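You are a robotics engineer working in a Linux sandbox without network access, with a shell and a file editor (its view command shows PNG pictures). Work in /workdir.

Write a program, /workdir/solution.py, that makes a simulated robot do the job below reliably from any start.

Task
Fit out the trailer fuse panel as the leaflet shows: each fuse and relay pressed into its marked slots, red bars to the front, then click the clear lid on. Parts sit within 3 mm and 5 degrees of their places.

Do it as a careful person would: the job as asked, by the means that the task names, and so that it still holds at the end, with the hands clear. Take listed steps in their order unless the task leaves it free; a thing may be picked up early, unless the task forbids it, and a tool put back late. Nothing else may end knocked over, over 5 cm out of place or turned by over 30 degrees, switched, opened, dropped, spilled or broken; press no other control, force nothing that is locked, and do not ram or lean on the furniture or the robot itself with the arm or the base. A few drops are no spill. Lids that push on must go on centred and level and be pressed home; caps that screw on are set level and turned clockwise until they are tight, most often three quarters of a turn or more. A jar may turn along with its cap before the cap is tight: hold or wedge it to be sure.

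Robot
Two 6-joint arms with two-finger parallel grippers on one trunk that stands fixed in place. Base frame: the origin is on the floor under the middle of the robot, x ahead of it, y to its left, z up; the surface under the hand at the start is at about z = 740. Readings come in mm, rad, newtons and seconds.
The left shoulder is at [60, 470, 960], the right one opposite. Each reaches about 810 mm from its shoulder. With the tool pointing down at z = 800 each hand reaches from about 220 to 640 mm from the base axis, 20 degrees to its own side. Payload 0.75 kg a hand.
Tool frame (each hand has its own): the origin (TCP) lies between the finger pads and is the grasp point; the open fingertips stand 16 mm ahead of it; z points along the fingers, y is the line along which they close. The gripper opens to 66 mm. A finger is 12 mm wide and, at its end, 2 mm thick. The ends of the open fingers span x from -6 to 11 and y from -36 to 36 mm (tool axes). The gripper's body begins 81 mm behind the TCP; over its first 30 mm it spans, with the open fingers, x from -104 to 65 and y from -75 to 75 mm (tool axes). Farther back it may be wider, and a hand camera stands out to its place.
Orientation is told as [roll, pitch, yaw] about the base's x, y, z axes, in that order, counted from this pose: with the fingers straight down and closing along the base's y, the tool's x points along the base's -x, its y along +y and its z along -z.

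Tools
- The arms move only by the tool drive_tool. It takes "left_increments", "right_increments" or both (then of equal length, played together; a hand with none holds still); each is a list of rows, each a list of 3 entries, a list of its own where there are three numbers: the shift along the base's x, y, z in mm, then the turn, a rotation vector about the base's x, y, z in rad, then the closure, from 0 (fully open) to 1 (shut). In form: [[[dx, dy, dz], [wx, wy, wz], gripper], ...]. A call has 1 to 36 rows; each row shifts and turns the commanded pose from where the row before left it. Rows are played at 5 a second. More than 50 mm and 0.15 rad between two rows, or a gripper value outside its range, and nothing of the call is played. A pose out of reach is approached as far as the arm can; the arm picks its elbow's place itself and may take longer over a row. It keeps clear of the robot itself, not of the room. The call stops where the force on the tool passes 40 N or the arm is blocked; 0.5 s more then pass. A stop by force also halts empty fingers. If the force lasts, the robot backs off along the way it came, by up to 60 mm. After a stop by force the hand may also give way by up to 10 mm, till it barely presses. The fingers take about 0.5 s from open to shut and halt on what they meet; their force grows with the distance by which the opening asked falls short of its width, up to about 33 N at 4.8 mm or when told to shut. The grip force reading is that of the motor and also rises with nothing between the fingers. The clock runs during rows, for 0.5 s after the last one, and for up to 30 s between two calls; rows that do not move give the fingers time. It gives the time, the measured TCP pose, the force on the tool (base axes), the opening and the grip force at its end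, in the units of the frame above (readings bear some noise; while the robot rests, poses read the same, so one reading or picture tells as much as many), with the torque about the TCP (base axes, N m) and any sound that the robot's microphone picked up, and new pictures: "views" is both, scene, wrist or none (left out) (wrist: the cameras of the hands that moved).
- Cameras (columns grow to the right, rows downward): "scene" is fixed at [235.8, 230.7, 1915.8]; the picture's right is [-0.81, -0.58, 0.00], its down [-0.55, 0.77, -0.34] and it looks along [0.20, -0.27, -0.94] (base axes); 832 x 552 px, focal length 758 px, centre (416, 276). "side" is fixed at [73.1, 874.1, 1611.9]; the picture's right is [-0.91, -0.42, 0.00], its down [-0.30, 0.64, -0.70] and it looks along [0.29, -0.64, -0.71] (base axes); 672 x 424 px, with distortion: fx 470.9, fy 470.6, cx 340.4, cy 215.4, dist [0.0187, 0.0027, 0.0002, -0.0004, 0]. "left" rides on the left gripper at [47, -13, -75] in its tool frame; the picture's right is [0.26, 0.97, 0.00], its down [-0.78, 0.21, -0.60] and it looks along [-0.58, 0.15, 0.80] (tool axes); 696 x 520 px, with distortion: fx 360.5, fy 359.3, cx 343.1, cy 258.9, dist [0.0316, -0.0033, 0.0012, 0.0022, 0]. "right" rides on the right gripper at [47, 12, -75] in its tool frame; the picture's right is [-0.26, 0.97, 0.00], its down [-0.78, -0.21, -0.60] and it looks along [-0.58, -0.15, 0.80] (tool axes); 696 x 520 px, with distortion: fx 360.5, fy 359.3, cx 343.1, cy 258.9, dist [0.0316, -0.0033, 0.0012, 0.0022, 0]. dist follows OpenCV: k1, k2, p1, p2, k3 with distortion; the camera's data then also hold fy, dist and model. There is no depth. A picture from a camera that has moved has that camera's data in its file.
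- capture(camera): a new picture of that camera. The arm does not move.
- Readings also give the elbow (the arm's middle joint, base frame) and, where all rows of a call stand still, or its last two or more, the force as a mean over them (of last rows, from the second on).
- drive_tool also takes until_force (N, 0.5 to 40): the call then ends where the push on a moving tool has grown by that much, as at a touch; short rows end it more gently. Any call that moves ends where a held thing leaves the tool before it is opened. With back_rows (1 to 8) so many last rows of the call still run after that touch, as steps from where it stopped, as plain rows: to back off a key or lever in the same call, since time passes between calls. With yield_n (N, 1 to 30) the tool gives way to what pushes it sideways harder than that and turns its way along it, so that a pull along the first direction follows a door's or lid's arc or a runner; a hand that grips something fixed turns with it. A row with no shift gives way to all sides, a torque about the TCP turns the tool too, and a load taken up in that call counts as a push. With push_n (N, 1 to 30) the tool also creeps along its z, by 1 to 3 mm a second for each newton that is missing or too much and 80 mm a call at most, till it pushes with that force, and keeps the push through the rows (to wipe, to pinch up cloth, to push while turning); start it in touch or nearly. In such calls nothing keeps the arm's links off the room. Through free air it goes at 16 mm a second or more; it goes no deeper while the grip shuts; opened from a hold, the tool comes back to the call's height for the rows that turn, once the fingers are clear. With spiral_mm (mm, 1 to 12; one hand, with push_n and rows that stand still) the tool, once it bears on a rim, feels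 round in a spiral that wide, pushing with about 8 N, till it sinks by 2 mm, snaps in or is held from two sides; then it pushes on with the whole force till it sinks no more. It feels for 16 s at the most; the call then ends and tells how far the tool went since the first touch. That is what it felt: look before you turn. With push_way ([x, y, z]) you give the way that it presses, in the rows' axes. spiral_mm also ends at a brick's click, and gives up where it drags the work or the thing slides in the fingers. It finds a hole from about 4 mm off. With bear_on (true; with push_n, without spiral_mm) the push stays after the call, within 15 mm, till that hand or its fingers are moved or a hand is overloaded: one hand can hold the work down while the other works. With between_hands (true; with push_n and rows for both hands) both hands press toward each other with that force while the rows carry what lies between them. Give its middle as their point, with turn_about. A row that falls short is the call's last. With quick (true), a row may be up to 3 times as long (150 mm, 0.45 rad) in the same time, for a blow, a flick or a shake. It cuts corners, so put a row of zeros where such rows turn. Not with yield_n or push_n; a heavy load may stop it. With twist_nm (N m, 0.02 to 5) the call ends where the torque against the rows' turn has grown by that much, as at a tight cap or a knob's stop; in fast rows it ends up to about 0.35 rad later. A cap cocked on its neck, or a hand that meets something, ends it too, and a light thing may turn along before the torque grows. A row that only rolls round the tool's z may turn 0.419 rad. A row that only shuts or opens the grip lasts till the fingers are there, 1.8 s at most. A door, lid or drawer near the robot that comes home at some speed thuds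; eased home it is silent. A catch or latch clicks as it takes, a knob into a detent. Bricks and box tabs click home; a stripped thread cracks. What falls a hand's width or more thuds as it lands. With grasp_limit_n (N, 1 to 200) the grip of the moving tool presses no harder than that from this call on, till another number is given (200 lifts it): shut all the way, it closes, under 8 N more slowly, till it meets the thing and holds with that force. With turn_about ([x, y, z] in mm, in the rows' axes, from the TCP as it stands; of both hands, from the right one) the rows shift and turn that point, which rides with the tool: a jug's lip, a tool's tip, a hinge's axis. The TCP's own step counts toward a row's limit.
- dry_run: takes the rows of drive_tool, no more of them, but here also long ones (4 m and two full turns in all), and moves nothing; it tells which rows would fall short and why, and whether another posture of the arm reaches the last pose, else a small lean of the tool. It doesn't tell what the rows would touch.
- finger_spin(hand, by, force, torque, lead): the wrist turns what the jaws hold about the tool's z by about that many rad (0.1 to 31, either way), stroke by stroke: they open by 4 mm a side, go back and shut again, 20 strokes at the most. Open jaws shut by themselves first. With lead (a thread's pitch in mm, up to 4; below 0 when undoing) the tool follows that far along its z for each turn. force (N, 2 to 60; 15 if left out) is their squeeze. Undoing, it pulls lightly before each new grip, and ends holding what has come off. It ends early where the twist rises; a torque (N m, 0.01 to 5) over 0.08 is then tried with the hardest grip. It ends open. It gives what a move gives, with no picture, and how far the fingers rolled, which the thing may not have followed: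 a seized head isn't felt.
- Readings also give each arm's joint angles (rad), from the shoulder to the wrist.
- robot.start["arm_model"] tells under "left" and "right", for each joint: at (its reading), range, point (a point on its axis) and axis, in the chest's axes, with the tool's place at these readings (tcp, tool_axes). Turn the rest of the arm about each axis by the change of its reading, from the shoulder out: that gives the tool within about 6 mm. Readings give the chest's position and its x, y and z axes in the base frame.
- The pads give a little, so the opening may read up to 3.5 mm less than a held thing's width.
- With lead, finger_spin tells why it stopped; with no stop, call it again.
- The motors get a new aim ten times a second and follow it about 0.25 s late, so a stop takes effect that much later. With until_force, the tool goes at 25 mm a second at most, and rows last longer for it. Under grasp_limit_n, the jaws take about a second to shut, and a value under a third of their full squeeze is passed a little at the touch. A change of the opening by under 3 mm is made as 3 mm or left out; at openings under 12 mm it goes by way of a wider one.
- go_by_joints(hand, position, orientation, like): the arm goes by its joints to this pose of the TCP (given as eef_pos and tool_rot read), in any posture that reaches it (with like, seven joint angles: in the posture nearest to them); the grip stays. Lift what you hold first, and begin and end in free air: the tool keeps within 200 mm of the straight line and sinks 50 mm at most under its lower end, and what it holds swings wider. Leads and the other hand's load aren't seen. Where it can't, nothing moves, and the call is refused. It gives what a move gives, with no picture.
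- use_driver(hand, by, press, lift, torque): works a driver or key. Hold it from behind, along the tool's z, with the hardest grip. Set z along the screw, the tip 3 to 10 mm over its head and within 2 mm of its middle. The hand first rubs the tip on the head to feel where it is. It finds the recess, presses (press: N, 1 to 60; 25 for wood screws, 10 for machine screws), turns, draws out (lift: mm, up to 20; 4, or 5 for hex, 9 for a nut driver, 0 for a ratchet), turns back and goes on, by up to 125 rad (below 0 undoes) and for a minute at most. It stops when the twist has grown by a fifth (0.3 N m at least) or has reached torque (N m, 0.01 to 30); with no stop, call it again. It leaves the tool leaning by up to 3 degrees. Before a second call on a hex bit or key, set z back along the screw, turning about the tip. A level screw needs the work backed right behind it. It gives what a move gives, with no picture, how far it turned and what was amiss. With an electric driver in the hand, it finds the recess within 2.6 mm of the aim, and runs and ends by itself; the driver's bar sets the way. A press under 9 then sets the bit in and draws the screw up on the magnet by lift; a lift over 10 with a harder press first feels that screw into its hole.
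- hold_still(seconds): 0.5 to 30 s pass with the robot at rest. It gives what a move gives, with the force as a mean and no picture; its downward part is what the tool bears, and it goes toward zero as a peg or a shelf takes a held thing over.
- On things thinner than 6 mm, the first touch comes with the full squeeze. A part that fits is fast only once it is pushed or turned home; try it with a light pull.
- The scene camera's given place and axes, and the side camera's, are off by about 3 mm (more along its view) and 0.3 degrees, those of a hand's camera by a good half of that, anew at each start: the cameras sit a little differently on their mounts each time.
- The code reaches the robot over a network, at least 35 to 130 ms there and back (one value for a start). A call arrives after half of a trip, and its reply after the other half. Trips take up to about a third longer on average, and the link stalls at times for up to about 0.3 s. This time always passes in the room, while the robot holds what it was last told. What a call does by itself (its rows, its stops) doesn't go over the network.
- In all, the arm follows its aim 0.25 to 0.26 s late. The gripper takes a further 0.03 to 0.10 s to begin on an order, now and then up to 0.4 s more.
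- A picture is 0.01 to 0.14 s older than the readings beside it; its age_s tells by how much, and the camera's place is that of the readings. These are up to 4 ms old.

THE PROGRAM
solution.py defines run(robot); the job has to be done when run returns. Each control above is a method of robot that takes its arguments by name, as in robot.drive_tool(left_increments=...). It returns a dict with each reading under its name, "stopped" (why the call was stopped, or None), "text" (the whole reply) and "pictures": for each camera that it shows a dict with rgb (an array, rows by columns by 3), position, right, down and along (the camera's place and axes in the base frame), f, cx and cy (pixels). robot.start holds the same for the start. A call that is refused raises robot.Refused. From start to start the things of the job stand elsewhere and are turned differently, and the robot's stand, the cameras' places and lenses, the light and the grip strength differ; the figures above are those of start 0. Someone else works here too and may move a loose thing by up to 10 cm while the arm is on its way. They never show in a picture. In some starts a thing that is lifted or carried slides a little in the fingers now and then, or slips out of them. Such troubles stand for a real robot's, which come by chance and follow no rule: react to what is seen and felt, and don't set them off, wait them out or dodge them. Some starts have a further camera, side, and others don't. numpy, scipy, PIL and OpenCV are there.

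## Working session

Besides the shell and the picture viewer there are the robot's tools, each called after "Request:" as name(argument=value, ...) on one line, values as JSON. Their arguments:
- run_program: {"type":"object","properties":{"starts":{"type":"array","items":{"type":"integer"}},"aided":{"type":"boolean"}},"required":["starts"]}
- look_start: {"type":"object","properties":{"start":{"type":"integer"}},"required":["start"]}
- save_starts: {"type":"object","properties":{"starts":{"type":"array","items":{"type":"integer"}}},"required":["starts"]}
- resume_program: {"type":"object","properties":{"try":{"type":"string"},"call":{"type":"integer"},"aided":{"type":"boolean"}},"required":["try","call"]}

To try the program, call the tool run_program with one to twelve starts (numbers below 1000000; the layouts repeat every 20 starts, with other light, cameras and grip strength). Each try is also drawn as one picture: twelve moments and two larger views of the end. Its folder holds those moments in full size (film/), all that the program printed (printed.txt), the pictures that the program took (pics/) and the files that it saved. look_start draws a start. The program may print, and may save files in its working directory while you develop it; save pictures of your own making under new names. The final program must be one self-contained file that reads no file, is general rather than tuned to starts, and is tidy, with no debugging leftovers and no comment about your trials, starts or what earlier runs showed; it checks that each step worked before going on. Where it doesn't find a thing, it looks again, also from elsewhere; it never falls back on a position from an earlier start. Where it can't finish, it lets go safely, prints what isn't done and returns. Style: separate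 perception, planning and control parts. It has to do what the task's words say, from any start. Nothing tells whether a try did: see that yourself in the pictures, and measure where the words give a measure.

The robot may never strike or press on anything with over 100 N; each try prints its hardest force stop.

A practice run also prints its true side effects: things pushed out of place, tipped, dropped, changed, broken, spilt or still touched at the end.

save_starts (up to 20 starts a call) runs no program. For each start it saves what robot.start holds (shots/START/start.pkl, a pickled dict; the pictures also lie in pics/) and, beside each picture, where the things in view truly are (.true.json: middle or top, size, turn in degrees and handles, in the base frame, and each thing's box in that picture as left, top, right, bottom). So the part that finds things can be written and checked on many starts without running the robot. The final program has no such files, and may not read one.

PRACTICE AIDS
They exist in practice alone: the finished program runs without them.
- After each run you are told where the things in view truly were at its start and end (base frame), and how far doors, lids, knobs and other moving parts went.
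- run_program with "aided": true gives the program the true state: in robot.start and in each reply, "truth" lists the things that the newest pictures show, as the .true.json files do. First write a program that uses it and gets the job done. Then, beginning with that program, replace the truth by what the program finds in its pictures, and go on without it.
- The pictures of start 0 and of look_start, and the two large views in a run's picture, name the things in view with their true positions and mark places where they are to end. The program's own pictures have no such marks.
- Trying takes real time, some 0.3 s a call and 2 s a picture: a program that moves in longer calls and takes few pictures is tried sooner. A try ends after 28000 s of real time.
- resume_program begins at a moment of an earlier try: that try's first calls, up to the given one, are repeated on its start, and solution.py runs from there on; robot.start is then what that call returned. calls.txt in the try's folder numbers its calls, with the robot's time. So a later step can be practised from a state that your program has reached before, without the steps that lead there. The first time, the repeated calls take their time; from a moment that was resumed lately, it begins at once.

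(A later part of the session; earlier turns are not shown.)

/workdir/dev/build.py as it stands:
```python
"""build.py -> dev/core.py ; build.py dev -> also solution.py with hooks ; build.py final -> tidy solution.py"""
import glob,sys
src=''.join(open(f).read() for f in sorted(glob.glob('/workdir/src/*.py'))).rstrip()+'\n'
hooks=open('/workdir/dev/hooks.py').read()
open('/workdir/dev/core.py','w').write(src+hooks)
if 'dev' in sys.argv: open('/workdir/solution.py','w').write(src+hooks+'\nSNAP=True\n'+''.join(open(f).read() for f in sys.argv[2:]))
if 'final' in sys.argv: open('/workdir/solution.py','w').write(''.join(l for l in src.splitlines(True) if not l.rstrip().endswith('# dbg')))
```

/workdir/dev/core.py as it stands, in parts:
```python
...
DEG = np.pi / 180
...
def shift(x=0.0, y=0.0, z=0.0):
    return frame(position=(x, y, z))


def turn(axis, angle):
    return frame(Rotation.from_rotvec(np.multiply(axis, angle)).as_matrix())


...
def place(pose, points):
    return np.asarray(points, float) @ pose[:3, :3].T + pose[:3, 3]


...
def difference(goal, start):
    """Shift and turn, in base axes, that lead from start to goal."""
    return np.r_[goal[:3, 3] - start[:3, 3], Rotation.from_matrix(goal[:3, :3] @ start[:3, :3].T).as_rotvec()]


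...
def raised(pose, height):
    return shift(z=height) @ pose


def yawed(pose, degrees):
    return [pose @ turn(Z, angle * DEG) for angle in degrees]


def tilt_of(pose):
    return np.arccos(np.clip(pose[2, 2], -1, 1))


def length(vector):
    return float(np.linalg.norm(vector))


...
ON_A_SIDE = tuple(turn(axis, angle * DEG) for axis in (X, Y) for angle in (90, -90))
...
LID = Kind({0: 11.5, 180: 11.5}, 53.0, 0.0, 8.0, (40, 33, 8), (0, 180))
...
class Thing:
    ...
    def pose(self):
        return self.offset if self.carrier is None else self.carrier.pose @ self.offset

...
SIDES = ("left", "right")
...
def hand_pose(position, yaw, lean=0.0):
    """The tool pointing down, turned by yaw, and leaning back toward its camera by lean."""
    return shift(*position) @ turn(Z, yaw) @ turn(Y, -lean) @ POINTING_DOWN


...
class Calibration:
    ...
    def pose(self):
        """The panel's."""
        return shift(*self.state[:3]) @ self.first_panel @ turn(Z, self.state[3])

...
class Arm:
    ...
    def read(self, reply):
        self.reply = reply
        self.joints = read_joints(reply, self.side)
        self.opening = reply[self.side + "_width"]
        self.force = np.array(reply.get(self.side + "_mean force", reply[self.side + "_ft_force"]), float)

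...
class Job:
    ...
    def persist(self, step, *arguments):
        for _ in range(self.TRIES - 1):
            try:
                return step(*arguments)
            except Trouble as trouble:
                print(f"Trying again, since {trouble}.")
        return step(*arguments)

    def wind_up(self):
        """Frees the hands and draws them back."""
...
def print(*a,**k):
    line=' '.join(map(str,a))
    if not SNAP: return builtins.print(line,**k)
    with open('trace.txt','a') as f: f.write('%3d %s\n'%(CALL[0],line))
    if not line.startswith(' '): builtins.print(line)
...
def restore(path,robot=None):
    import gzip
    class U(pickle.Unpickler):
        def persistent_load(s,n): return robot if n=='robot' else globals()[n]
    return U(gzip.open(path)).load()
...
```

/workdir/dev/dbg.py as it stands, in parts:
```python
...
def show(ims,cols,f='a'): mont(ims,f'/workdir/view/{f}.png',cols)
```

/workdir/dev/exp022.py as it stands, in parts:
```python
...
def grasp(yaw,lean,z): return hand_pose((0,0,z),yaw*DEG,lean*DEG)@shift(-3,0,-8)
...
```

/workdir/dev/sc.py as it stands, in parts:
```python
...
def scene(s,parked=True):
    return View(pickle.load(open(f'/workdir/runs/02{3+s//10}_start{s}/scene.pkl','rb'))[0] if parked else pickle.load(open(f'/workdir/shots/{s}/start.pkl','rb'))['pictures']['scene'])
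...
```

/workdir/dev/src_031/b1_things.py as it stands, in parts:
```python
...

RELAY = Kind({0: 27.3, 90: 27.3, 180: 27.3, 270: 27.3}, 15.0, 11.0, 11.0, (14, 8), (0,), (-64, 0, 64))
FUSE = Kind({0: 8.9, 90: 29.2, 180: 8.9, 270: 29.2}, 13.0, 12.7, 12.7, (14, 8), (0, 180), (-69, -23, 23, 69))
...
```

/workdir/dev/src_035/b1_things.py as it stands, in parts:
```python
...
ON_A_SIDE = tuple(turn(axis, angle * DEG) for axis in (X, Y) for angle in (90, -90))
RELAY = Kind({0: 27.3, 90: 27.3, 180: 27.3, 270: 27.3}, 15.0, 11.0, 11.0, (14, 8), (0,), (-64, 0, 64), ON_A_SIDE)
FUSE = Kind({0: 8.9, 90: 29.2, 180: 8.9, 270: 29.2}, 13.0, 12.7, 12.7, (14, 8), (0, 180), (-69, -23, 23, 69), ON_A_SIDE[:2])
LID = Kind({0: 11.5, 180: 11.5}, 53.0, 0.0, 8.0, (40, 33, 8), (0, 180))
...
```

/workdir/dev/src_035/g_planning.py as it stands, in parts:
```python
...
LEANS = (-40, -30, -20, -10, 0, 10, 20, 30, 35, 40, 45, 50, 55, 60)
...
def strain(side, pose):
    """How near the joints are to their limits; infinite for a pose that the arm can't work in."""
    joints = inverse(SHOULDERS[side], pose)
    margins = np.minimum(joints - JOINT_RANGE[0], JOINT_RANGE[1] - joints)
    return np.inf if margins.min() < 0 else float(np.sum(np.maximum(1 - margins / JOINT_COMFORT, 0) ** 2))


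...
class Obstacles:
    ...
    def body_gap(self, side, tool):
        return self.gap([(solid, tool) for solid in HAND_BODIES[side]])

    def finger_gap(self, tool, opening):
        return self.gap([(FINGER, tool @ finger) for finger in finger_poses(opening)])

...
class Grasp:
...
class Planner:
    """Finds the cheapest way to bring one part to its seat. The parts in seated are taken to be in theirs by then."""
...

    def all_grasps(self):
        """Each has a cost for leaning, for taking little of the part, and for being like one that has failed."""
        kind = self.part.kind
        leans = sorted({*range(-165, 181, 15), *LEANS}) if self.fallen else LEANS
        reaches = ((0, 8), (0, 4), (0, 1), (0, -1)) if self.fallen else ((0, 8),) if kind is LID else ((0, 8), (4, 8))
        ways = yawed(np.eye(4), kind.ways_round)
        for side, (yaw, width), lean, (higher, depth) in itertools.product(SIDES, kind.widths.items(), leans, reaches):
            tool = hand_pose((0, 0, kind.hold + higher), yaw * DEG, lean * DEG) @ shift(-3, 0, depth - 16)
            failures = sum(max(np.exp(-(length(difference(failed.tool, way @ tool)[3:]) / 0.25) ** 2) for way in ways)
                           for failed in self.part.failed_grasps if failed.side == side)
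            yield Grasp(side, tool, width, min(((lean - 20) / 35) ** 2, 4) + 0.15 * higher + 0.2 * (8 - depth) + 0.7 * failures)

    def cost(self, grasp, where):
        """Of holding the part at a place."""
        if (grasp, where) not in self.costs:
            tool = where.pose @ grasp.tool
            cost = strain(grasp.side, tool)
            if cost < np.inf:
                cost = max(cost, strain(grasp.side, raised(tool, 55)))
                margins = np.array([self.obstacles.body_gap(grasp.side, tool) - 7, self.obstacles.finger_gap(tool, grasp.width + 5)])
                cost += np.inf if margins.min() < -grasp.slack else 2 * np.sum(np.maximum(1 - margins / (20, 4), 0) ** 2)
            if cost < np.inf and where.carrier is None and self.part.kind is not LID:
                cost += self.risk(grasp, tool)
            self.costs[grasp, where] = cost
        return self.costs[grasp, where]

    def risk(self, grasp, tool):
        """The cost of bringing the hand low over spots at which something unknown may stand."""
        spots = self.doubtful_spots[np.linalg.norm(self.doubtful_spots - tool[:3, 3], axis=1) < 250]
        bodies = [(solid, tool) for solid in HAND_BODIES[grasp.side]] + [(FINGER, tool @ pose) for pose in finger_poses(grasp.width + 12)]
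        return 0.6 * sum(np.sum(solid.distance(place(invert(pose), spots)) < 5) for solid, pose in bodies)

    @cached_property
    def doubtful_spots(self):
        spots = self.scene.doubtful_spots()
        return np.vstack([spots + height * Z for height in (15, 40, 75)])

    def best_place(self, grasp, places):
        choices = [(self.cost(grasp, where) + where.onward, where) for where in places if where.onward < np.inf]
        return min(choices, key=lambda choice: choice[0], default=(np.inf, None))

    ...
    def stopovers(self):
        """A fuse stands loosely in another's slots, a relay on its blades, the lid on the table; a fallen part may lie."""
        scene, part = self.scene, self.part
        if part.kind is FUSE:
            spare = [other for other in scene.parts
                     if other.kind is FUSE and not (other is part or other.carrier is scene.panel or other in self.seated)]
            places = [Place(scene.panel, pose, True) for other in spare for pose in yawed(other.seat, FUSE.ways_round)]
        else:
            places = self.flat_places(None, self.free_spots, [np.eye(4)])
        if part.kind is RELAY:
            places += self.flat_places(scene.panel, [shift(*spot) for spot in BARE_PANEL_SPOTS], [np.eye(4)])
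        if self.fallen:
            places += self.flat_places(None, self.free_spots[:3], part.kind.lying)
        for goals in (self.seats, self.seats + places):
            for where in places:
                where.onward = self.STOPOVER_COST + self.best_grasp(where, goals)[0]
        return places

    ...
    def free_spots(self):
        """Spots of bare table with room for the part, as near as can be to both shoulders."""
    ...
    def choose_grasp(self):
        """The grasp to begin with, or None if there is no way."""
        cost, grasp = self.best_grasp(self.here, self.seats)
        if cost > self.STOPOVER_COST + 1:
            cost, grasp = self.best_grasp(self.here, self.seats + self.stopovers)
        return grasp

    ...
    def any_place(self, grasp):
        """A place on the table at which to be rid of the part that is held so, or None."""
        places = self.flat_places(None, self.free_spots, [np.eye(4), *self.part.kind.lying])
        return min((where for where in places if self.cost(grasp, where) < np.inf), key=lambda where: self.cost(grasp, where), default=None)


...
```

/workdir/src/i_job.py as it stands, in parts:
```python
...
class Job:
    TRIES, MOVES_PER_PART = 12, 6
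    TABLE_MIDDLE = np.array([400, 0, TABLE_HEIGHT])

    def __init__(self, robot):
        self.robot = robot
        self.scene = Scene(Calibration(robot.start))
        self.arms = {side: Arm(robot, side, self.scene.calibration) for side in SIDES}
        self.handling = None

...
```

```bash
cd /workdir; python3 - <<'E'
p='src/g_planning.py'; s=open(p).read()
old=s[s.index("        kind = self.part.kind\n        leans"):s.index("    def cost(self, grasp, where):")]
new='''        kind = self.part.kind
        leans, reaches = LEANS, ((0, 8),) if kind is LID else ((0, 8), (4, 8))
        holds = [(shift(z=kind.hold) @ turn(Z, yaw * DEG), width, 0) for yaw, width in kind.widths.items()]
        if self.fallen:
            leans, reaches = sorted({*range(-165, 181, 15), *LEANS}), ((0, 8), (0, 4), (0, 1), (0, -1))
            top = self.part.hull[0].corners[:, 2].max()
            holds += [(shift(z=(top - kind.blades) / 2) @ turn(X, way * 90 * DEG), top + kind.blades, 5) for way in (-1, 1)]
        ways = yawed(np.eye(4), kind.ways_round)
        for side, (hold, width, cost), lean, (higher, depth) in itertools.product(SIDES, holds, leans, reaches):
            tool = hold @ hand_pose((0, 0, higher), 0, lean * DEG) @ shift(-3, 0, depth - 16)
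            failures = sum(max(np.exp(-(length(difference(failed.tool, way @ tool)[3:]) / 0.25) ** 2) for way in ways)
                           for failed in self.part.failed_grasps if failed.side == side)
            cost += 0.15 * higher + 0.2 * (8 - depth) + 0.7 * failures + (0 if cost else min(((lean - 20) / 35) ** 2, 4))
            yield Grasp(side, tool, width, cost)

'''
s=s.replace(old,new); open(p,'w').write(s)
E
python3 dev/build.py; cat > dev/t82.py <<'E'
from rv import *
ims=[]
for run,st,name in (('035_start1',317,'20'),('035_start5',251,'STOP'),('035_start8',366,'30'),('035_start2',187,'40')):
    job=restore(f'runs/{run}/state{st}.pkl'); sc=job.scene
    part=[p for p in sc.parts if name in p.name][0]; part.failed_grasps=[]
    if name=='40': part.offset=shift(330.7,-103.5,755.3)@turn(Z,YAW*DEG if (YAW:=-5) else 0)@ON_A_SIDE[2]
    t0=time.time(); P=Planner(sc,part); g=P.choose_grasp()
    print(run,part.pose[:3,3],tilt_of(part.pose)/DEG,g and (g.side,g.width,g.cost,P.cost(g,P.here),(part.pose@g.tool)[:3,2]),round(time.time()-t0))
    R=[]
    for g in P.grasps:
        tool=part.pose@g.tool
        if strain(g.side,tool)<np.inf:
            R.append((round(min(P.obstacles.body_gap(g.side,tool)-7,P.obstacles.finger_gap(tool,g.width+5)),1),g.side,g.width,round(g.cost,1)))
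    print('  ',sorted(R,key=lambda r:-r[0])[:4])
    ims.append(cv2.resize(cv2.imread(sorted(f for f in glob.glob(f'runs/{run}/v*_seek1.jpg') if int(f.split('/v')[-1][:3])<=st)[-1]),(400,400)))
show(ims,4)
E
python3 dev/t82.py
```

```text
035_start1 [429.5 -38.3 774.8] 90.79234065861387 None 16
   [(np.float64(-0.7), 'right', 29.2, 5.4), (np.float64(-0.7), 'right', 29.2, 5.8), (np.float64(-1.6), 'left', np.float64(34.3), 6.8), (np.float64(-1.6), 'right', 29.2, 4.8)]
035_start5 [ 387.7 -213.2  757.6] 91.07018584136625 ('right', np.float64(37.0), 5.8, np.float64(0.4448657781773102), array([ 0., -0., -1.])) 99
   [(np.float64(3.9), 'right', np.float64(37.0), 6.8), (np.float64(3.2), 'right', np.float64(37.0), 6.4), (np.float64(3.1), 'right', np.float64(37.0), 6.8), (np.float64(3.0), 'right', np.float64(37.0), 6.8)]
035_start8 [355.7 -75.4 774.5] 89.69846931198471 None 20
   [(np.float64(4.7), 'right', np.float64(34.3), 6.8), (np.float64(4.7), 'right', np.float64(34.3), 6.8), (np.float64(3.6), 'right', np.float64(34.3), 6.8), (np.float64(3.5), 'right', np.float64(34.3), 6.8)]
035_start2 [ 330.7 -103.5  755.3] 89.99999999999999 None 26
   [(np.float64(-3.3), 'right', np.float64(34.3), 5.0), (np.float64(-4.1), 'right', 8.9, 4.8), (np.float64(-4.3), 'right', 8.9, 5.8), (np.float64(-4.4), 'right', 8.9, 4.0)]
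```

View /workdir/view/a.png

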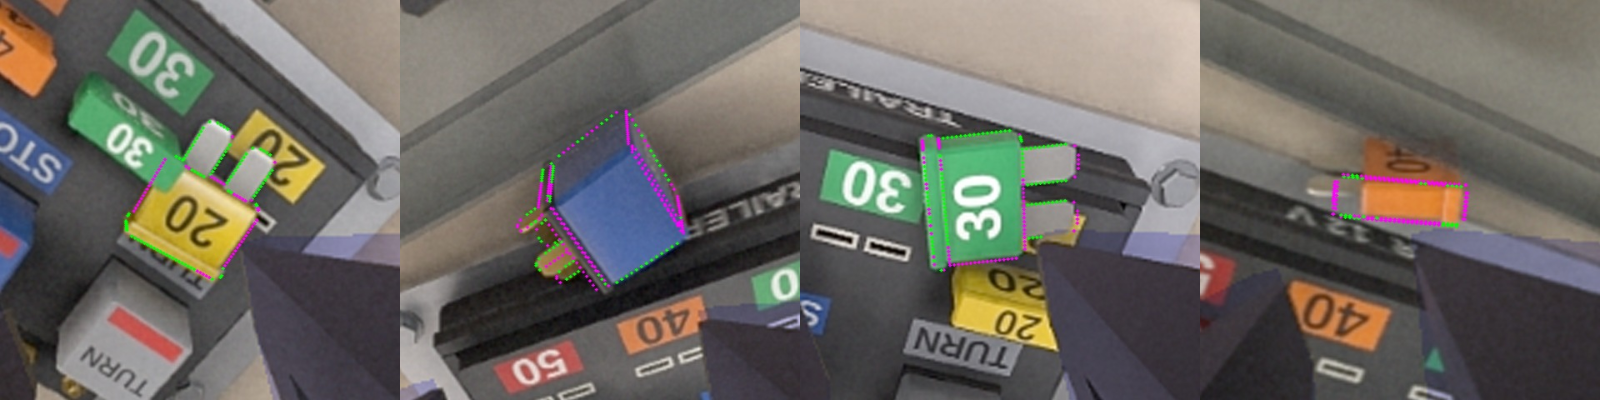

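```bash
cd /workdir; python3 - <<'E'
p='src/g_planning.py'; s=open(p).read()
old=s[s.index("    def all_grasps(self):"):s.index("    def risk(self")]
new='''    def all_grasps(self):
        """Each has a cost for leaning, for taking little of the part, and for being like one that has failed.

        A fallen part may also be taken between its top and the ends of its blades.
        """
        kind = self.part.kind
        leans, reaches = LEANS, ((0, 8),) if kind is LID else ((0, 8), (4, 8))
        holds = [(shift(z=kind.hold) @ turn(Z, yaw * DEG), width, False) for yaw, width in kind.widths.items()]
        if self.fallen:
            leans, reaches = sorted({*range(-165, 181, 15), *LEANS}), ((0, 8), (0, 4), (0, 1), (0, -1))
            span = self.part.hull[0].corners[:, 2].max() + kind.blades
            holds += [(shift(z=span / 2 - kind.blades) @ attitude, span, True) for attitude in ON_A_SIDE[:2]]
        ways = yawed(np.eye(4), kind.ways_round)
        for side, (hold, width, endwise), lean, (higher, depth) in itertools.product(SIDES, holds, leans, reaches):
            tool = hold @ hand_pose((0, 0, higher), 0, lean * DEG) @ shift(-3, 0, depth - 16)
            failures = sum(max(np.exp(-(length(difference(failed.tool, way @ tool)[3:]) / 0.25) ** 2) for way in ways)
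                           for failed in self.part.failed_grasps if failed.side == side)
            leaning = 5 if endwise else min(((lean - 20) / 35) ** 2, 4)
            yield Grasp(side, tool, width, leaning + 0.15 * higher + 0.2 * (8 - depth) + 0.7 * failures)

    def cost(self, grasp, where):
        """Of holding the part at a place."""
        if (grasp, where) not in self.costs:
            tool = where.pose @ grasp.tool
            cost = strain(grasp.side, tool) if tool[2, 2] < -0.25 else np.inf
            if cost < np.inf:
                cost = max(cost, strain(grasp.side, raised(tool, 55))) + self.tightness(grasp, tool, where is self.here)
            if cost < np.inf and where.carrier is None and self.part.kind is not LID:
                cost += self.risk(grasp, tool)
            self.costs[grasp, where] = cost
        return self.costs[grasp, where]

    def tightness(self, grasp, tool, taking):
        """The cost of narrow gaps round the hand. To take a fallen part, the fingers may brush its neighbours as a last resort."""
        fingers = self.obstacles.finger_gap(tool, grasp.width + 5)
        if fingers < -(4.5 if taking and self.fallen else grasp.slack):
            return np.inf
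        body = self.obstacles.body_gap(grasp.side, tool) - 7
        if body < -grasp.slack:
            return np.inf
        return 2 * max(1 - body / 20, 0) ** 2 + 2 * max(1 - fingers / 4, 0) ** 2 + (10 if taking and fingers < 0 else 0)

'''
s=s.replace(old,new).replace("self.free_spots[:3], part.kind.lying)","self.free_spots[:3], ON_A_SIDE)").replace("[np.eye(4), *self.part.kind.lying])","[np.eye(4), *self.part.kind.lying])")
open(p,'w').write(s)
E
grep -n "lying" src/*.py; python3 dev/build.py; python3 dev/t82.py; cat dev/x1.py; cat dev/x_slip.py
```

```text
src/b1_things.py:29:    lying: tuple = ()  # attitudes in which it lies on a side
src/g_planning.py:241:        places = self.flat_places(None, self.free_spots, [np.eye(4), *self.part.kind.lying])
035_start1 [429.5 -38.3 774.8] 90.79234065861387 ('left', np.float64(34.3), 6.8, np.float64(15.180756360422427), array([ 0.1, -0.8, -0.6])) 18
   [(np.float64(-0.7), 'right', 29.2, 5.4), (np.float64(-0.7), 'right', 29.2, 5.8), (np.float64(-1.6), 'left', np.float64(34.3), 6.8), (np.float64(-1.6), 'right', 29.2, 4.8)]
035_start5 [ 387.7 -213.2  757.6] 91.07018584136625 ('right', np.float64(37.0), 5.8, np.float64(0.4448657781773102), array([ 0., -0., -1.])) 65
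   [(np.float64(3.9), 'right', np.float64(37.0), 6.8), (np.float64(3.2), 'right', np.float64(37.0), 6.4), (np.float64(3.1), 'right', np.float64(37.0), 6.8), (np.float64(3.0), 'right', np.float64(37.0), 6.8)]
035_start8 [355.7 -75.4 774.5] 89.69846931198471 ('right', np.float64(34.3), 6.4, np.float64(0.22266613191733767), array([ 0., -0., -1.])) 19
   [(np.float64(4.7), 'right', np.float64(34.3), 6.8), (np.float64(4.7), 'right', np.float64(34.3), 6.8), (np.float64(3.6), 'right', np.float64(34.3), 6.8), (np.float64(3.5), 'right', np.float64(34.3), 6.8)]
035_start2 [ 330.7 -103.5  755.3] 89.99999999999999 ('right', np.float64(34.3), 5.0, np.float64(23.868816443938965), array([ 0., -0., -1.])) 24
   [(np.float64(-3.3), 'right', np.float64(34.3), 5.0), (np.float64(-4.1), 'right', 8.9, 4.8), (np.float64(-4.3), 'right', 8.9, 5.8), (np.float64(-4.4), 'right', 8.9, 4.0)]
def run(robot):
    def T(r): return [(t['centre'],t.get('tilt'),t['foot_top_z']) for t in r['truth'] if t['name']=='maxi fuse' and t['centre'][2]>770]
    def go(d,w,n=3,ta=None):
        kw={} if ta is None else dict(turn_about=ta)
        r=robot.drive_tool(left_increments=[[list(np.array(d)/n),list(np.array(w)*DEG/n),1]]*n+[[[0,0,0],[0,0,0],1]]*2,views='wrist',**kw)
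        print(d,w,T(r),r['left_mean force'],r['left_tool_rot'],[l for l in r['text'].split('\n') if 'heard' in l],r['stopped'])
    go([0,2,-14],[0,0,0])
    for w in (3,3,-6,-3,-3,6): go([0,0,0],[w,0,0],ta=[0,-5,-30])

# experiment: the gripper is opened at a random moment of some carries, to exercise the recovery
DROP=dict(rows=None,rng=None,done=set(),p=.5)
_play=Arm.play; _pick=Handling.pick
def _xplay(s,aims,views='none'):
    if DROP['rows'] is not None and s.closure==1:
        DROP['rows']-=len(aims)
        if DROP['rows']<0:
            k=len(aims)+DROP['rows']; DROP['rows']=None
            if k>0: _play(s,aims[:k])
            s.closure=float(1-(s.opening+9)/66); _play(s,[s.aim]*3)
            s.closure=1.; _play(s,[s.aim]*4)
            raise Trouble('it was let go on purpose at %s'%s.pose[:3,3].round())
    _play(s,aims,views)
def _xpick(s):
    _pick(s)
    if DROP['rng'] is None: DROP['rng']=np.random.default_rng(int(abs(s.arm.robot.start['left_eef_pos'][0])*10+abs(s.arm.robot.start['right_eef_pos'][1])*1000))
    if s.part.name not in DROP['done']:
        DROP['done'].add(s.part.name)
        if DROP['rng'].random()<DROP['p']: DROP['rows']=int(DROP['rng'].integers(4,42))
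Arm.play=_xplay; Handling.pick=_xpick
```

```bash
cd /workdir; python3 - <<'E'
p='src/g_planning.py'; s=open(p).read()
s=s.replace("[np.eye(4), *self.part.kind.lying])","[np.eye(4)] if self.part.kind is LID else [np.eye(4), *ON_A_SIDE])")
s=s.replace('''        return min((where for where in places if self.cost(grasp, where) < np.inf), key=lambda where: self.cost(grasp, where), default=None)''',
'''        possible = [where for where in places if self.cost(grasp, where) < np.inf]
        return min(possible, key=lambda where: self.cost(grasp, where), default=None)''')
open(p,'w').write(s)
p='src/b1_things.py'; s=open(p).read()
s=s.replace("    lying: tuple = ()  # attitudes in which it lies on a side\n","").replace(", ON_A_SIDE[:2])",")").replace("(-64, 0, 64), ON_A_SIDE)","(-64, 0, 64))")
open(p,'w').write(s)
E
cat > dev/x_res.py <<'E'

def _run(robot):
    jobs=[restore('/workdir/runs/%s.pkl'%f,robot) for f in STATES]
    job=min(jobs,key=lambda j:abs(max(a.reply['t'] for a in j.arms.values())-robot.start['t']))
    if job.handling and not hasattr(job.handling,'tries_left'): job.handling.tries_left=4-job.handling.tries
    try:
        for kind in (RELAY, FUSE, LID):
            while parts := [part for part in job.scene.parts if part.kind is kind and not part.fast]:
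                job.persist(job.fit_one, parts)
    except Trouble as trouble:
        print(f"Stopped, since {trouble}.")
    job.wind_up()
    print("Not fitted: ",[part.name for part in job.scene.parts if not part.fast])
E
echo "STATES=['035_start1/state305','035_start5/state227','035_start8/state358','035_start2/state155']" > dev/x_states.py
python3 dev/build.py dev dev/x_res.py dev/x_states.py; grep -h "Trying" runs/035_start8/trace.txt | head -7;  grep -h "Trying" runs/035_start5/trace.txt | head -9
```

```text
 35 Trying again, since it was let go on purpose at [ 347. -262.  859.].
146 Trying again, since it was let go on purpose at [ 422. -127.  820.].
224 Trying again, since it was let go on purpose at [ 380. -185.  814.].
289 Trying again, since it was let go on purpose at [ 381. -101.  856.].
328 Trying again, since the 20 A fuse doesn't go in.
358 Trying again, since no hand can bring the 30 A fuse to its place.
366 Trying again, since no hand can bring the 30 A fuse to its place.
 36 Trying again, since it was let go on purpose at [ 475. -231.  818.].
 64 Trying again, since it was let go on purpose at [ 470. -185.  838.].
 89 Trying again, since it was let go on purpose at [ 397. -290.  859.].
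101 Trying again, since no hand can bring the TAIL relay to its place.
116 Trying again, since the TAIL relay is not where it was.
133 Trying again, since the fingers don't get round the TAIL relay.
227 Trying again, since no hand can bring the STOP relay to its place.
241 Trying again, since the fingers don't get round the STOP relay.
251 Trying again, since no hand can bring the STOP relay to its place.
```

Request:
resume_program(try="runs/035_start1", call=305, aided=true)

```text
start 1: the program ran to its end; ended at 955 s after 98 calls; force stops 0; side effects: none; picture: runs/037_start1/film.png
truly, at the start (base frame, mm): plug-in relay middle [423.0, -262.0, 767.0], turned -1.0 degrees; plug-in relay middle [487.0, -263.0, 767.0], turned -91.0 degrees; plug-in relay middle [359.0, -261.0, 767.0], turned 179.0 degrees; maxi fuse middle [373.0, 85.0, 765.0], turned -79.0 degrees; maxi fuse middle [283.0, 68.0, 765.0], turned -79.0 degrees; maxi fuse middle [418.0, 94.0, 765.0], turned -79.0 degrees; maxi fuse middle [328.0, 76.0, 765.0], turned -79.0 degrees; clear panel lid middle [321.0, -119.0, 770.0], turned -106.0 degrees; wooden fuse block middle [351.0, 81.0, 750.0], turned -79.0 degrees; wooden relay block middle [423.0, -262.0, 750.0], turned -91.0 degrees; banded short socket middle [360.0, 335.0, 759.0], turned -61.0 degrees; banded short socket middle [435.0, 330.0, 759.0], turned -77.0 degrees; banded deep socket middle [520.0, 330.0, 778.0], turned -109.0 degrees; banded short socket middle [370.0, 400.0, 759.0], turned -135.0 degrees; banded short socket middle [445.0, 395.0, 759.0], turned -93.0 degrees; banded deep socket middle [530.0, 400.0, 778.0], turned -125.0 degrees
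truly, at the end (base frame, mm): plug-in relay middle [474.0, -28.0, 778.0], turned -90.0 degrees; plug-in relay middle [474.0, -80.0, 778.0], turned -90.0 degrees; plug-in relay middle [474.0, -132.0, 778.0], turned -90.0 degrees; maxi fuse middle [429.0, -22.0, 775.0], turned -90.0 degrees; maxi fuse middle [429.0, -61.0, 775.0], turned -90.0 degrees; maxi fuse middle [429.0, -98.0, 775.0], turned -90.0 degrees; maxi fuse middle [429.0, -137.0, 775.0], turned -90.0 degrees; clear panel lid middle [450.0, -80.0, 792.0], turned -90.0 degrees; banded short socket middle [370.0, 400.0, 759.0], turned -135.0 degrees; banded short socket middle [360.0, 335.0, 759.0], turned -61.0 degrees; banded short socket middle [445.0, 395.0, 759.0], turned -93.0 degrees; socket holder middle [460.0, 620.0, 753.0], turned -90.0 degrees; banded short socket middle [435.0, 330.0, 759.0], turned -77.0 degrees; banded deep socket middle [530.0, 400.0, 778.0], turned -125.0 degrees; wooden relay block middle [414.0, -265.0, 750.0], turned -91.0 degrees; banded deep socket middle [520.0, 330.0, 778.0], turned -109.0 degrees
Not fitted:  []
```

Request:
resume_program(try="runs/035_start5", call=227, aided=true)

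```text
start 5: the program ran to its end; ended at 1575 s after 309 calls; force stops 0; side effects: none; picture: runs/038_start5/film.png
truly, at the start (base frame, mm): plug-in relay middle [355.0, -372.0, 767.0], turned -16.0 degrees; plug-in relay middle [416.0, -390.0, 767.0], turned -106.0 degrees; plug-in relay middle [293.0, -355.0, 767.0], turned 164.0 degrees; maxi fuse middle [405.0, 14.0, 765.0], turned -102.0 degrees; maxi fuse middle [315.0, 33.0, 765.0], turned -102.0 degrees; maxi fuse middle [450.0, 5.0, 765.0], turned -102.0 degrees; maxi fuse middle [360.0, 24.0, 765.0], turned -102.0 degrees; clear panel lid middle [309.0, -186.0, 770.0], turned 99.0 degrees; wooden fuse block middle [383.0, 19.0, 750.0], turned -102.0 degrees; wooden relay block middle [355.0, -372.0, 750.0], turned -106.0 degrees; banded short socket middle [360.0, 235.0, 759.0], turned -61.0 degrees; banded short socket middle [435.0, 230.0, 759.0], turned -77.0 degrees; banded deep socket middle [520.0, 230.0, 778.0], turned -109.0 degrees; banded short socket middle [370.0, 300.0, 759.0], turned -135.0 degrees; banded short socket middle [445.0, 295.0, 759.0], turned -93.0 degrees; banded deep socket middle [530.0, 300.0, 778.0], turned -125.0 degrees
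truly, at the end (base frame, mm): plug-in relay middle [474.0, -128.0, 778.0], turned -90.0 degrees; plug-in relay middle [474.0, -180.0, 778.0], turned -90.0 degrees; plug-in relay middle [474.0, -232.0, 778.0], turned -90.0 degrees; maxi fuse middle [429.0, -123.0, 775.0], turned -90.0 degrees; maxi fuse middle [429.0, -161.0, 775.0], turned -90.0 degrees; maxi fuse middle [429.0, -200.0, 775.0], turned -90.0 degrees; maxi fuse middle [429.0, -237.0, 775.0], turned -90.0 degrees; clear panel lid middle [450.0, -180.0, 792.0], turned 90.0 degrees; wooden relay block middle [348.0, -377.0, 750.0], turned -106.0 degrees; socket holder middle [460.0, 520.0, 753.0], turned -90.0 degrees; banded short socket middle [370.0, 300.0, 759.0], turned -135.0 degrees; banded short socket middle [445.0, 295.0, 759.0], turned -93.0 degrees; banded short socket middle [360.0, 235.0, 759.0], turned -61.0 degrees; banded short socket middle [435.0, 230.0, 759.0], turned -77.0 degrees; banded deep socket middle [530.0, 300.0, 778.0], turned -125.0 degrees
Trying again, since the fingers don't get round the STOP relay.
Not fitted:  []
```

Request:
resume_program(try="runs/035_start8", call=358, aided=true)

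```text
start 8: the program ran to its end; ended at 1189 s after 114 calls; force stops 0; side effects: none; picture: runs/039_start8/film.png
truly, at the start (base frame, mm): plug-in relay middle [371.0, -329.0, 767.0], turned -34.0 degrees; plug-in relay middle [424.0, -365.0, 767.0], turned -124.0 degrees; plug-in relay middle [319.0, -293.0, 767.0], turned 146.0 degrees; maxi fuse middle [393.0, 98.0, 765.0], turned -118.0 degrees; maxi fuse middle [312.0, 141.0, 765.0], turned -118.0 degrees; maxi fuse middle [433.0, 76.0, 765.0], turned -118.0 degrees; maxi fuse middle [352.0, 119.0, 765.0], turned -118.0 degrees; clear panel lid middle [249.0, -67.0, 770.0], turned -93.0 degrees; wooden fuse block middle [373.0, 109.0, 750.0], turned -118.0 degrees; banded short socket middle [385.0, 280.0, 759.0], turned -77.0 degrees; wooden relay block middle [371.0, -329.0, 750.0], turned -124.0 degrees; banded short socket middle [310.0, 285.0, 759.0], turned -61.0 degrees; banded deep socket middle [470.0, 280.0, 778.0], turned -109.0 degrees; fuse panel leaflet middle [657.0, -80.0, 873.0], turned -96.0 degrees; banded short socket middle [395.0, 345.0, 759.0], turned -93.0 degrees; banded short socket middle [320.0, 350.0, 759.0], turned -135.0 degrees
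truly, at the end (base frame, mm): plug-in relay middle [424.0, -78.0, 778.0], turned -90.0 degrees; plug-in relay middle [424.0, -130.0, 778.0], turned -91.0 degrees; plug-in relay middle [424.0, -182.0, 778.0], turned -90.0 degrees; maxi fuse middle [379.0, -73.0, 775.0], turned -90.0 degrees; maxi fuse middle [379.0, -111.0, 775.0], turned -90.0 degrees; maxi fuse middle [379.0, -150.0, 775.0], turned -90.0 degrees; maxi fuse middle [379.0, -187.0, 775.0], turned -90.0 degrees; clear panel lid middle [400.0, -130.0, 792.0], turned -90.0 degrees; banded short socket middle [320.0, 350.0, 759.0], turned -135.0 degrees; socket holder middle [410.0, 570.0, 753.0], turned -90.0 degrees; wooden relay block middle [366.0, -330.0, 750.0], turned -125.0 degrees; banded short socket middle [395.0, 345.0, 759.0], turned -93.0 degrees; banded short socket middle [310.0, 285.0, 759.0], turned -61.0 degrees; banded deep socket middle [480.0, 350.0, 778.0], turned -125.0 degrees; banded short socket middle [385.0, 280.0, 759.0], turned -77.0 degrees; banded deep socket middle [470.0, 280.0, 778.0], turned -109.0 degrees
Trying again, since the fingers missed the 30 A fuse.
Not fitted:  []
```

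Request:
resume_program(try="runs/035_start2", call=155, aided=true)

```text
start 2: the program ran to its end; ended at 1694 s after 368 calls; force stops 0; side effects: none; picture: runs/040_start2/film.png
truly, at the start (base frame, mm): plug-in relay middle [326.0, -279.0, 767.0], turned -18.0 degrees; plug-in relay middle [387.0, -299.0, 767.0], turned -108.0 degrees; plug-in relay middle [265.0, -260.0, 767.0], turned 162.0 degrees; maxi fuse middle [409.0, 164.0, 765.0], turned -83.0 degrees; maxi fuse middle [318.0, 153.0, 765.0], turned -83.0 degrees; maxi fuse middle [455.0, 170.0, 765.0], turned -83.0 degrees; maxi fuse middle [363.0, 159.0, 765.0], turned -83.0 degrees; clear panel lid middle [271.0, -74.0, 770.0], turned -93.0 degrees; wooden relay block middle [326.0, -279.0, 750.0], turned -108.0 degrees; wooden fuse block middle [386.0, 162.0, 750.0], turned -83.0 degrees; fuse panel leaflet middle [606.0, 24.0, 873.0], turned -91.0 degrees; banded short socket middle [310.0, 335.0, 759.0], turned -61.0 degrees; banded short socket middle [385.0, 330.0, 759.0], turned -77.0 degrees; banded deep socket middle [470.0, 330.0, 778.0], turned -109.0 degrees
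truly, at the end (base frame, mm): plug-in relay middle [424.0, -28.0, 778.0], turned -90.0 degrees; plug-in relay middle [424.0, -80.0, 777.0], turned -90.0 degrees; plug-in relay middle [424.0, -132.0, 778.0], turned -90.0 degrees; maxi fuse middle [379.0, -23.0, 775.0], turned -90.0 degrees; maxi fuse middle [379.0, -62.0, 775.0], turned -90.0 degrees; maxi fuse middle [379.0, -99.0, 775.0], turned -90.0 degrees; maxi fuse middle [379.0, -136.0, 775.0], turned -90.0 degrees; clear panel lid middle [400.0, -80.0, 792.0], turned -90.0 degrees; banded short socket middle [320.0, 400.0, 759.0], turned -135.0 degrees; banded short socket middle [395.0, 395.0, 759.0], turned -93.0 degrees; banded short socket middle [310.0, 335.0, 759.0], turned -61.0 degrees; socket holder middle [410.0, 620.0, 753.0], turned -90.0 degrees; banded short socket middle [385.0, 330.0, 759.0], turned -77.0 degrees; banded deep socket middle [480.0, 400.0, 778.0], turned -125.0 degrees; wooden relay block middle [322.0, -283.0, 750.0], turned -108.0 degrees; banded deep socket middle [470.0, 330.0, 778.0], turned -109.0 degrees
Trying again, since the fingers don't get round the 40 A fuse.
Trying again, since no hand can bring the 40 A fuse to its place.
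Trying again, since no hand can bring the 40 A fuse to its place.
Trying again, since the 40 A fuse is not where it was.
Trying again, since the 40 A fuse is not to be seen.
Trying again, since the 40 A fuse is not where it was.
Trying again, since the fingers don't get round the 40 A fuse.
Trying again, since the fingers don't get round the 40 A fuse.
Trying again, since the 40 A fuse is not where it was.
Trying again, since the fingers don't get round the 40 A fuse.
Trying again, since the fingers missed the 40 A fuse.
Not fitted:  []
```

```bash
cd /workdir; grep -v "follow\|panel (\|lid merit" runs/040_start2/trace.txt | cut -c1-120 | head -130
```

```text
 12    recognise 0.44 0.82 [ 330.9 -103.5  754.7] 90
 12   == the 40 A fuse right [ 11.5  -0.   23.1  90.   -0.  155.9]
 17    locate 0.83 168 1.0 [-0.2 -0.1  1.4 -1.5  1.8 -1.3]
 18    reach [ -8.5  -1.  -28.2  -0.5   1.4   0.2] [-3.8 -9.1 30.1]
 18 Trying again, since the fingers don't get round the 40 A fuse.
 28    recognise 0.41 0.77 [ 332.1 -105.9  755.3] 93
 28   == the 30 A fuse left [ -0.   -1.4  21.4  23.5 -23.5  87.8]
 33    locate 0.94 160 0.97 [ 0.9  0.3 -0.  -0.6 -0.1 -0.6]
 34    reach [ 1.7 -1.8  1.6 -0.7 -0.2  0.3] [0.7 0.7 1.7]
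 36    locate 0.84 143 0.86 [-0.2  0.1  0.1  0.3  0.3  0.2]
 36    reach [-0.   2.2  0.1  0.6  0.   0.3] [ 0.5 -0.2  1.8]
 37    shut 26.5 [-0.1  0.1  1.6]
 39    hold 0.79 171 [-0.5 -0.7  0.4 -0.2  0.4 -0.1]
 39    place True [-19. -21.   0.   0.   0.   0.]
 42    hold 0.88 189 [-0.5 -0.5  0.4  0.3  0.4 -0.1]
 42    hover [ 1.4 -5.  -0.9  0.2  0.4  0.7]
 44    hold 0.87 187 [-0.5 -0.6  0.4  0.3  0.4 -0.1]
 44    hover [-0.6 -0.3  1.8 -0.1 -0.1 -0.1]
 45    peck [0.4 1.2 0.9 0.2 0.7 0.4] [-0.3 -3.1  5.9]
 46    sink [-0.5  0.6  3.7  0.2  0.7  0.4] [ 0.  -0.6  3.6]
 47    hold 0.88 175 [-0.5 -0.7  0.4 -0.1  0.3 -0.1]
 48    push 1 0 [-0.4  0.7 -7.6  0.5  0.4  0.3] [-0.8  1.9  6.9]
 49    push 3 0 [-0.3  0.7 -5.2  0.5  0.3  0.1] [0.1 1.6 7.5]
 50    push 6 0 [-0.4  0.8 -4.   0.2  0.5  0.1] [-3.1  6.1 13.2]
 51    !! drive_tool None ['heard: snap']
 51    push 10 0 [-0.5  0.7  0.5  0.2  0.6  0.3] [-0.2  0.8 15. ]
 52    eased [-0.6  0.6  0.4  0.1  0.6  0.2] [-1.9  4.4  6.3]
 55    locate 0.83 121 0.75 [ 0.5  0.1 -0.1  0.1  0.1 -0.1]
 55    left at [ 0.1 -0.5 -0.1  0.1 -0.1 -0.1]
 57   == the 20 A fuse left [  1.6   0.   21.4   0.  -10.    0. ]
 62    locate 0.73 140 0.82 [ 0.8 -2.   0.1 -0.1  0.3  0.8]
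 64    locate 0.77 147 0.78 [-0.1 -0.2 -0.1 -0.3  0.1  0. ]
 64    reach [ 0.6 -0.3  0.2  0.   0.6  0.1] [0.1 0.3 1.4]
 65    shut 6.8 [-0.6  0.9  3. ]
 67    hold 0.74 104 [ 0.3  0.1 -0.3 -0.  -0.2 -0.2]
 67    place True [-57. -21.   0.   0.   0.   0.]
 70    hold 0.75 105 [ 0.2  0.1 -0.1 -0.1 -0.2 -0.1]
 70    hover [ 1.2 -5.  -0.7 -0.3 -1.4 -0.2]
 72    hold 0.72 101 [ 0.3  0.1 -0.2 -0.  -0.2 -0.1]
 72    hover [-0.2 -0.7  0.3 -0.2 -0.3 -0.1]
 73    peck [-0.1 -0.3  3.2  0.2 -0.2 -0.2] [0.7 0.4 2.4]
 74    hold 0.69 95 [ 0.3  0.1  0.7 -0.  -0.1 -0.1]
 75    push 1 0 [-0.1  0.2 -8.4  0.2 -0.1 -0.2] [-2.3  3.6  4.5]
 76    push 3 0 [-0.1  0.2 -5.4  0.2 -0.1 -0.1] [-0.9  2.4  5.5]
 77    push 6 0 [-0.1  0.1 -4.2  0.   0.1  0.1] [-1.9  2.9  9.5]
 78    push 10 0 [ 0.   0.3 -3.1  0.1 -0.   0. ] [-1.1  3.  14.8]
 79    !! drive_tool None ['heard: snap']
 79    push 14 0 [-0.4  0.2  0.9  0.1  0.1  0.1] [ 1.9 -2.  16.1]
 80    eased [-0.3  0.   0.7 -0.  -0.   0.1] [0.  0.5 3.4]
 83    locate 0.78 154 0.95 [-0.3  0.  -0.2 -0.2 -0.1 -0.2]
 83    left at [ 0.   0.3 -0.2 -0.1  0.2 -0.2]
 85 Trying again, since no hand can bring the 40 A fuse to its place.
 93    recognise 0.43 0.75 [ 330.9 -105.3  756.1] 93
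 93 Trying again, since no hand can bring the 40 A fuse to its place.
101    recognise 0.42 0.64 [ 328.8 -106.4  788.4] 93
101   == the 40 A fuse left [ -9.9   0.   27.1   0.  -45.    0. ]
106    locate 0.68 145 0.27 [-0.7 -2.  -5.2  1.2  0.6  6.5]
107    reach [ 2.  -1.6  0.5 -0.6 -0.2  0. ] [-2.4  5.2  3.1]
109    locate 0.39 84 0.31 [ 0.4 -1.7  1.8  0.6 -0.3  0.5]
109 Trying again, since the 40 A fuse is not where it was.
119    recognise 0.43 0.55 [328.8 -97.3 750.3] 4
119 Trying again, since the 40 A fuse is not to be seen.
127    recognise 0.46 0.65 [ 332.9 -107.8  782.3] 88
127   == the 40 A fuse right [ 17.2   1.5   4.4 -75.7  58.1 -58.1]
132    locate 0.45 70 0.33 [ 0.7 12.2 -4.2 -6.8  1.  -0.6]
132 Trying again, since the 40 A fuse is not where it was.
142    recognise 0.58 0.62 [335.5 -79.6 757.4] 41
142   == the 40 A fuse right [ 6.6  0.  18.4  0.  30.   0. ]
147    locate 0.56 73 0.47 [ 0.   0.3  0.  -1.5 -0.3 -1.2]
148    reach [ -9.    0.9 -13.1  -0.7   1.5   0.2] [-1.4 -5.7 17.9]
148 Trying again, since the fingers don't get round the 40 A fuse.
158    recognise 0.43 0.75 [ 331.6 -105.5  755.7] 92
158   == the 40 A fuse left [-11.1   0.   26.2   0.  -50.    0. ]
163    locate 0.83 137 0.76 [ 0.4  0.7 -0.8 -2.  -0.3 -0.3]
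164    reach [-19.2   3.6 -22.4   2.3   1.5  -2.2] [ 3.7  0.3 13. ]
164 Trying again, since the fingers don't get round the 40 A fuse.
174    recognise 0.56 0.89 [ 337.4 -104.4  753. ] 87
174   == the 40 A fuse right [16.2 -5.9  4.5 80.9 46.7 46.7]
179    locate 0.96 148 0.95 [ 0.6 -0.2  0.3 -3.2  1.4  0.7]
180    reach [ 0.4  2.   0.9  0.3 -0.1  0.1] [-0.3 -1.2  1.7]
181    reach [ 0.5 -2.4 -0.6 -0.3  0.2  0. ] [0.  0.8 2.1]
183    locate 0.37 70 0.29 [-0.4 -0.9 -2.5 -2.2  2.2 -0.8]
183 Trying again, since the 40 A fuse is not where it was.
193    recognise 0.59 0.91 [ 326.4 -105.9  746.7] 92
193   == the 40 A fuse right [ -0.  -15.   16.   69.3 -69.3  69.3]
198    locate 0.74 118 0.61 [-0.1 -0.3  0.9 -0.3 -1.  -0.8]
199    reach [-24.9  -0.9 -26.5  -2.6   2.7   1.1] [ 3.6 -6.  26.6]
199 Trying again, since the fingers don't get round the 40 A fuse.
209    recognise 0.69 0.87 [ 328.2 -106.2  748.2] 89
209   == the 40 A fuse right [  3.  -17.    4.5  90.    0.    0. ]
214    locate 0.72 112 0.62 [-0.2  0.3 -0.5 -0.8 -0.3 -0.8]
215    reach [ 1.6  1.2  0.8  0.1 -0.1 -0.3] [-0.8  0.9  0.5]
217    locate 0.71 134 0.52 [ 0.1  0.1 -0.2  1.2  0.5 -1.4]
217    reach [ 0.1 -1.4 -0.8  1.  -1.5 -0.6] [0.3 1.  1.6]
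218    shut 20.4 [-0.4  0.7  5.1]
218 Trying again, since the fingers missed the 40 A fuse.
230    recognise 0.77 0.81 [ 327.1 -112.7  747.3] 91
230   == the 40 A fuse right [ -1.5  17.2   4.5 -89.4 -11.8  11.8]
235    locate 0.9 136 0.83 [ 0.6 -0.1  0.  -2.3  0.3  1.4]
237    locate 0.92 118 0.93 [ 0.2 -0.1 -0.1 -0.8 -0.6  0.5]
237    reach [ 0.6  0.3  1.4  1.   0.5 -0.2] [-0.4 -0.3  1.4]
238    shut 33.0 [-0.8 -0.7  2.5]
240    hold 0.82 125 [ 1.3 -0.   0.2 -0.2 -0.   0.5]
240    place False [224.3  48.7 744.5   0.  127.3 127.3]
243    hold 0.89 136 [ 1.1  0.1  0.1 -0.3 -0.   0.4]
243    hover [11.1 -0.9 -1.4  1.8 -1.2 -0.3]
245    hold 0.91 138 [ 1.2  0.   0.2 -0.4  0.1  0.8]
245    hover [-0.9 -1.8 -1.5 -0.4 -0.3 -0.2]
247    lower [ 0.2 -0.5 -0.8 -0.1 -0.1  0. ] [-0.6 -0.7  2.1]
248    lower [-0.  -1.   0.2 -0.2 -0.   0. ] [-0.9 -0.2  5.5]
249    lower [-0.1 -1.5  0.4 -0.4 -0.1  0.1] [-0.8 -2.8  7.6]
252    locate 0.9 137 0.9 [-0.1 -0.3 -0.2 -1.3 -0.4 -1.5]
252    left at [ 0.3  1.3 -0.6  1.7 -1.4 -0.5]
255   == the 40 A fuse left [ -11.1   13.2    4.4   29.6 -110.4 -110.4]
260    locate 0.99 152 0.99 [-0.3 -0.  -0.1  0.4  0.1  1.7]
262    locate 0.96 152 0.99 [ 0.2 -0.  -0.2 -0.1 -0.1 -0.3]
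262    reach [ 0.8 -0.9  0.2 -0.  -0.4  0.2] [ 0.5 -0.   1.5]
263    shut 32.6 [-0.8  2.   1.8]
265    hold 0.89 141 [ 0.7 -0.3  0.2 -0.1  0.5  0.4]
265    place False [274.3  38.7 754.6  46.7  80.9 -46.7]
268    hold 0.91 144 [ 0.6  0.1  0.2 -0.   0.4 -0.3]
268    hover [-0.1 -9.6 -1.  -1.1 -2.1  1. ]
270    hold 0.9 143 [ 0.6 -0.   0.2  0.   0.4 -0.1]
270    hover [ 1.2 -0.5  0.3 -0.   0.   0.3]
272    lower [-0.4 -0.4 -1.1  0.1  0.3  0.1] [-2.1  3.3  2.1]
273    lower [-0.4  0.6 -0.2  0.3  0.3  0. ] [-3.5  3.9  4.5]
274    lower [-0.9  1.6 -0.2  0.6  0.3  0. ] [-2.5  2.4  4.2]
277    locate 0.88 133 0.83 [ 1.1  0.1 -0.4 -1.6 -1.9  0.2]
277    left at [ 0.8 -1.2 -0.8 -2.1 -1.4  1.6]
279   == the 40 A fuse left [  -8.5    0.    13.8   -0.  -105.    -0. ]
```

```bash
cd /workdir; sed -i 's/TRIES, MOVES_PER_PART = 12, 6/TRIES, MOVES_PER_PART = 20, 6/' src/i_job.py; python3 dev/build.py dev dev/x_slip.py
```

```text
(no output)
```

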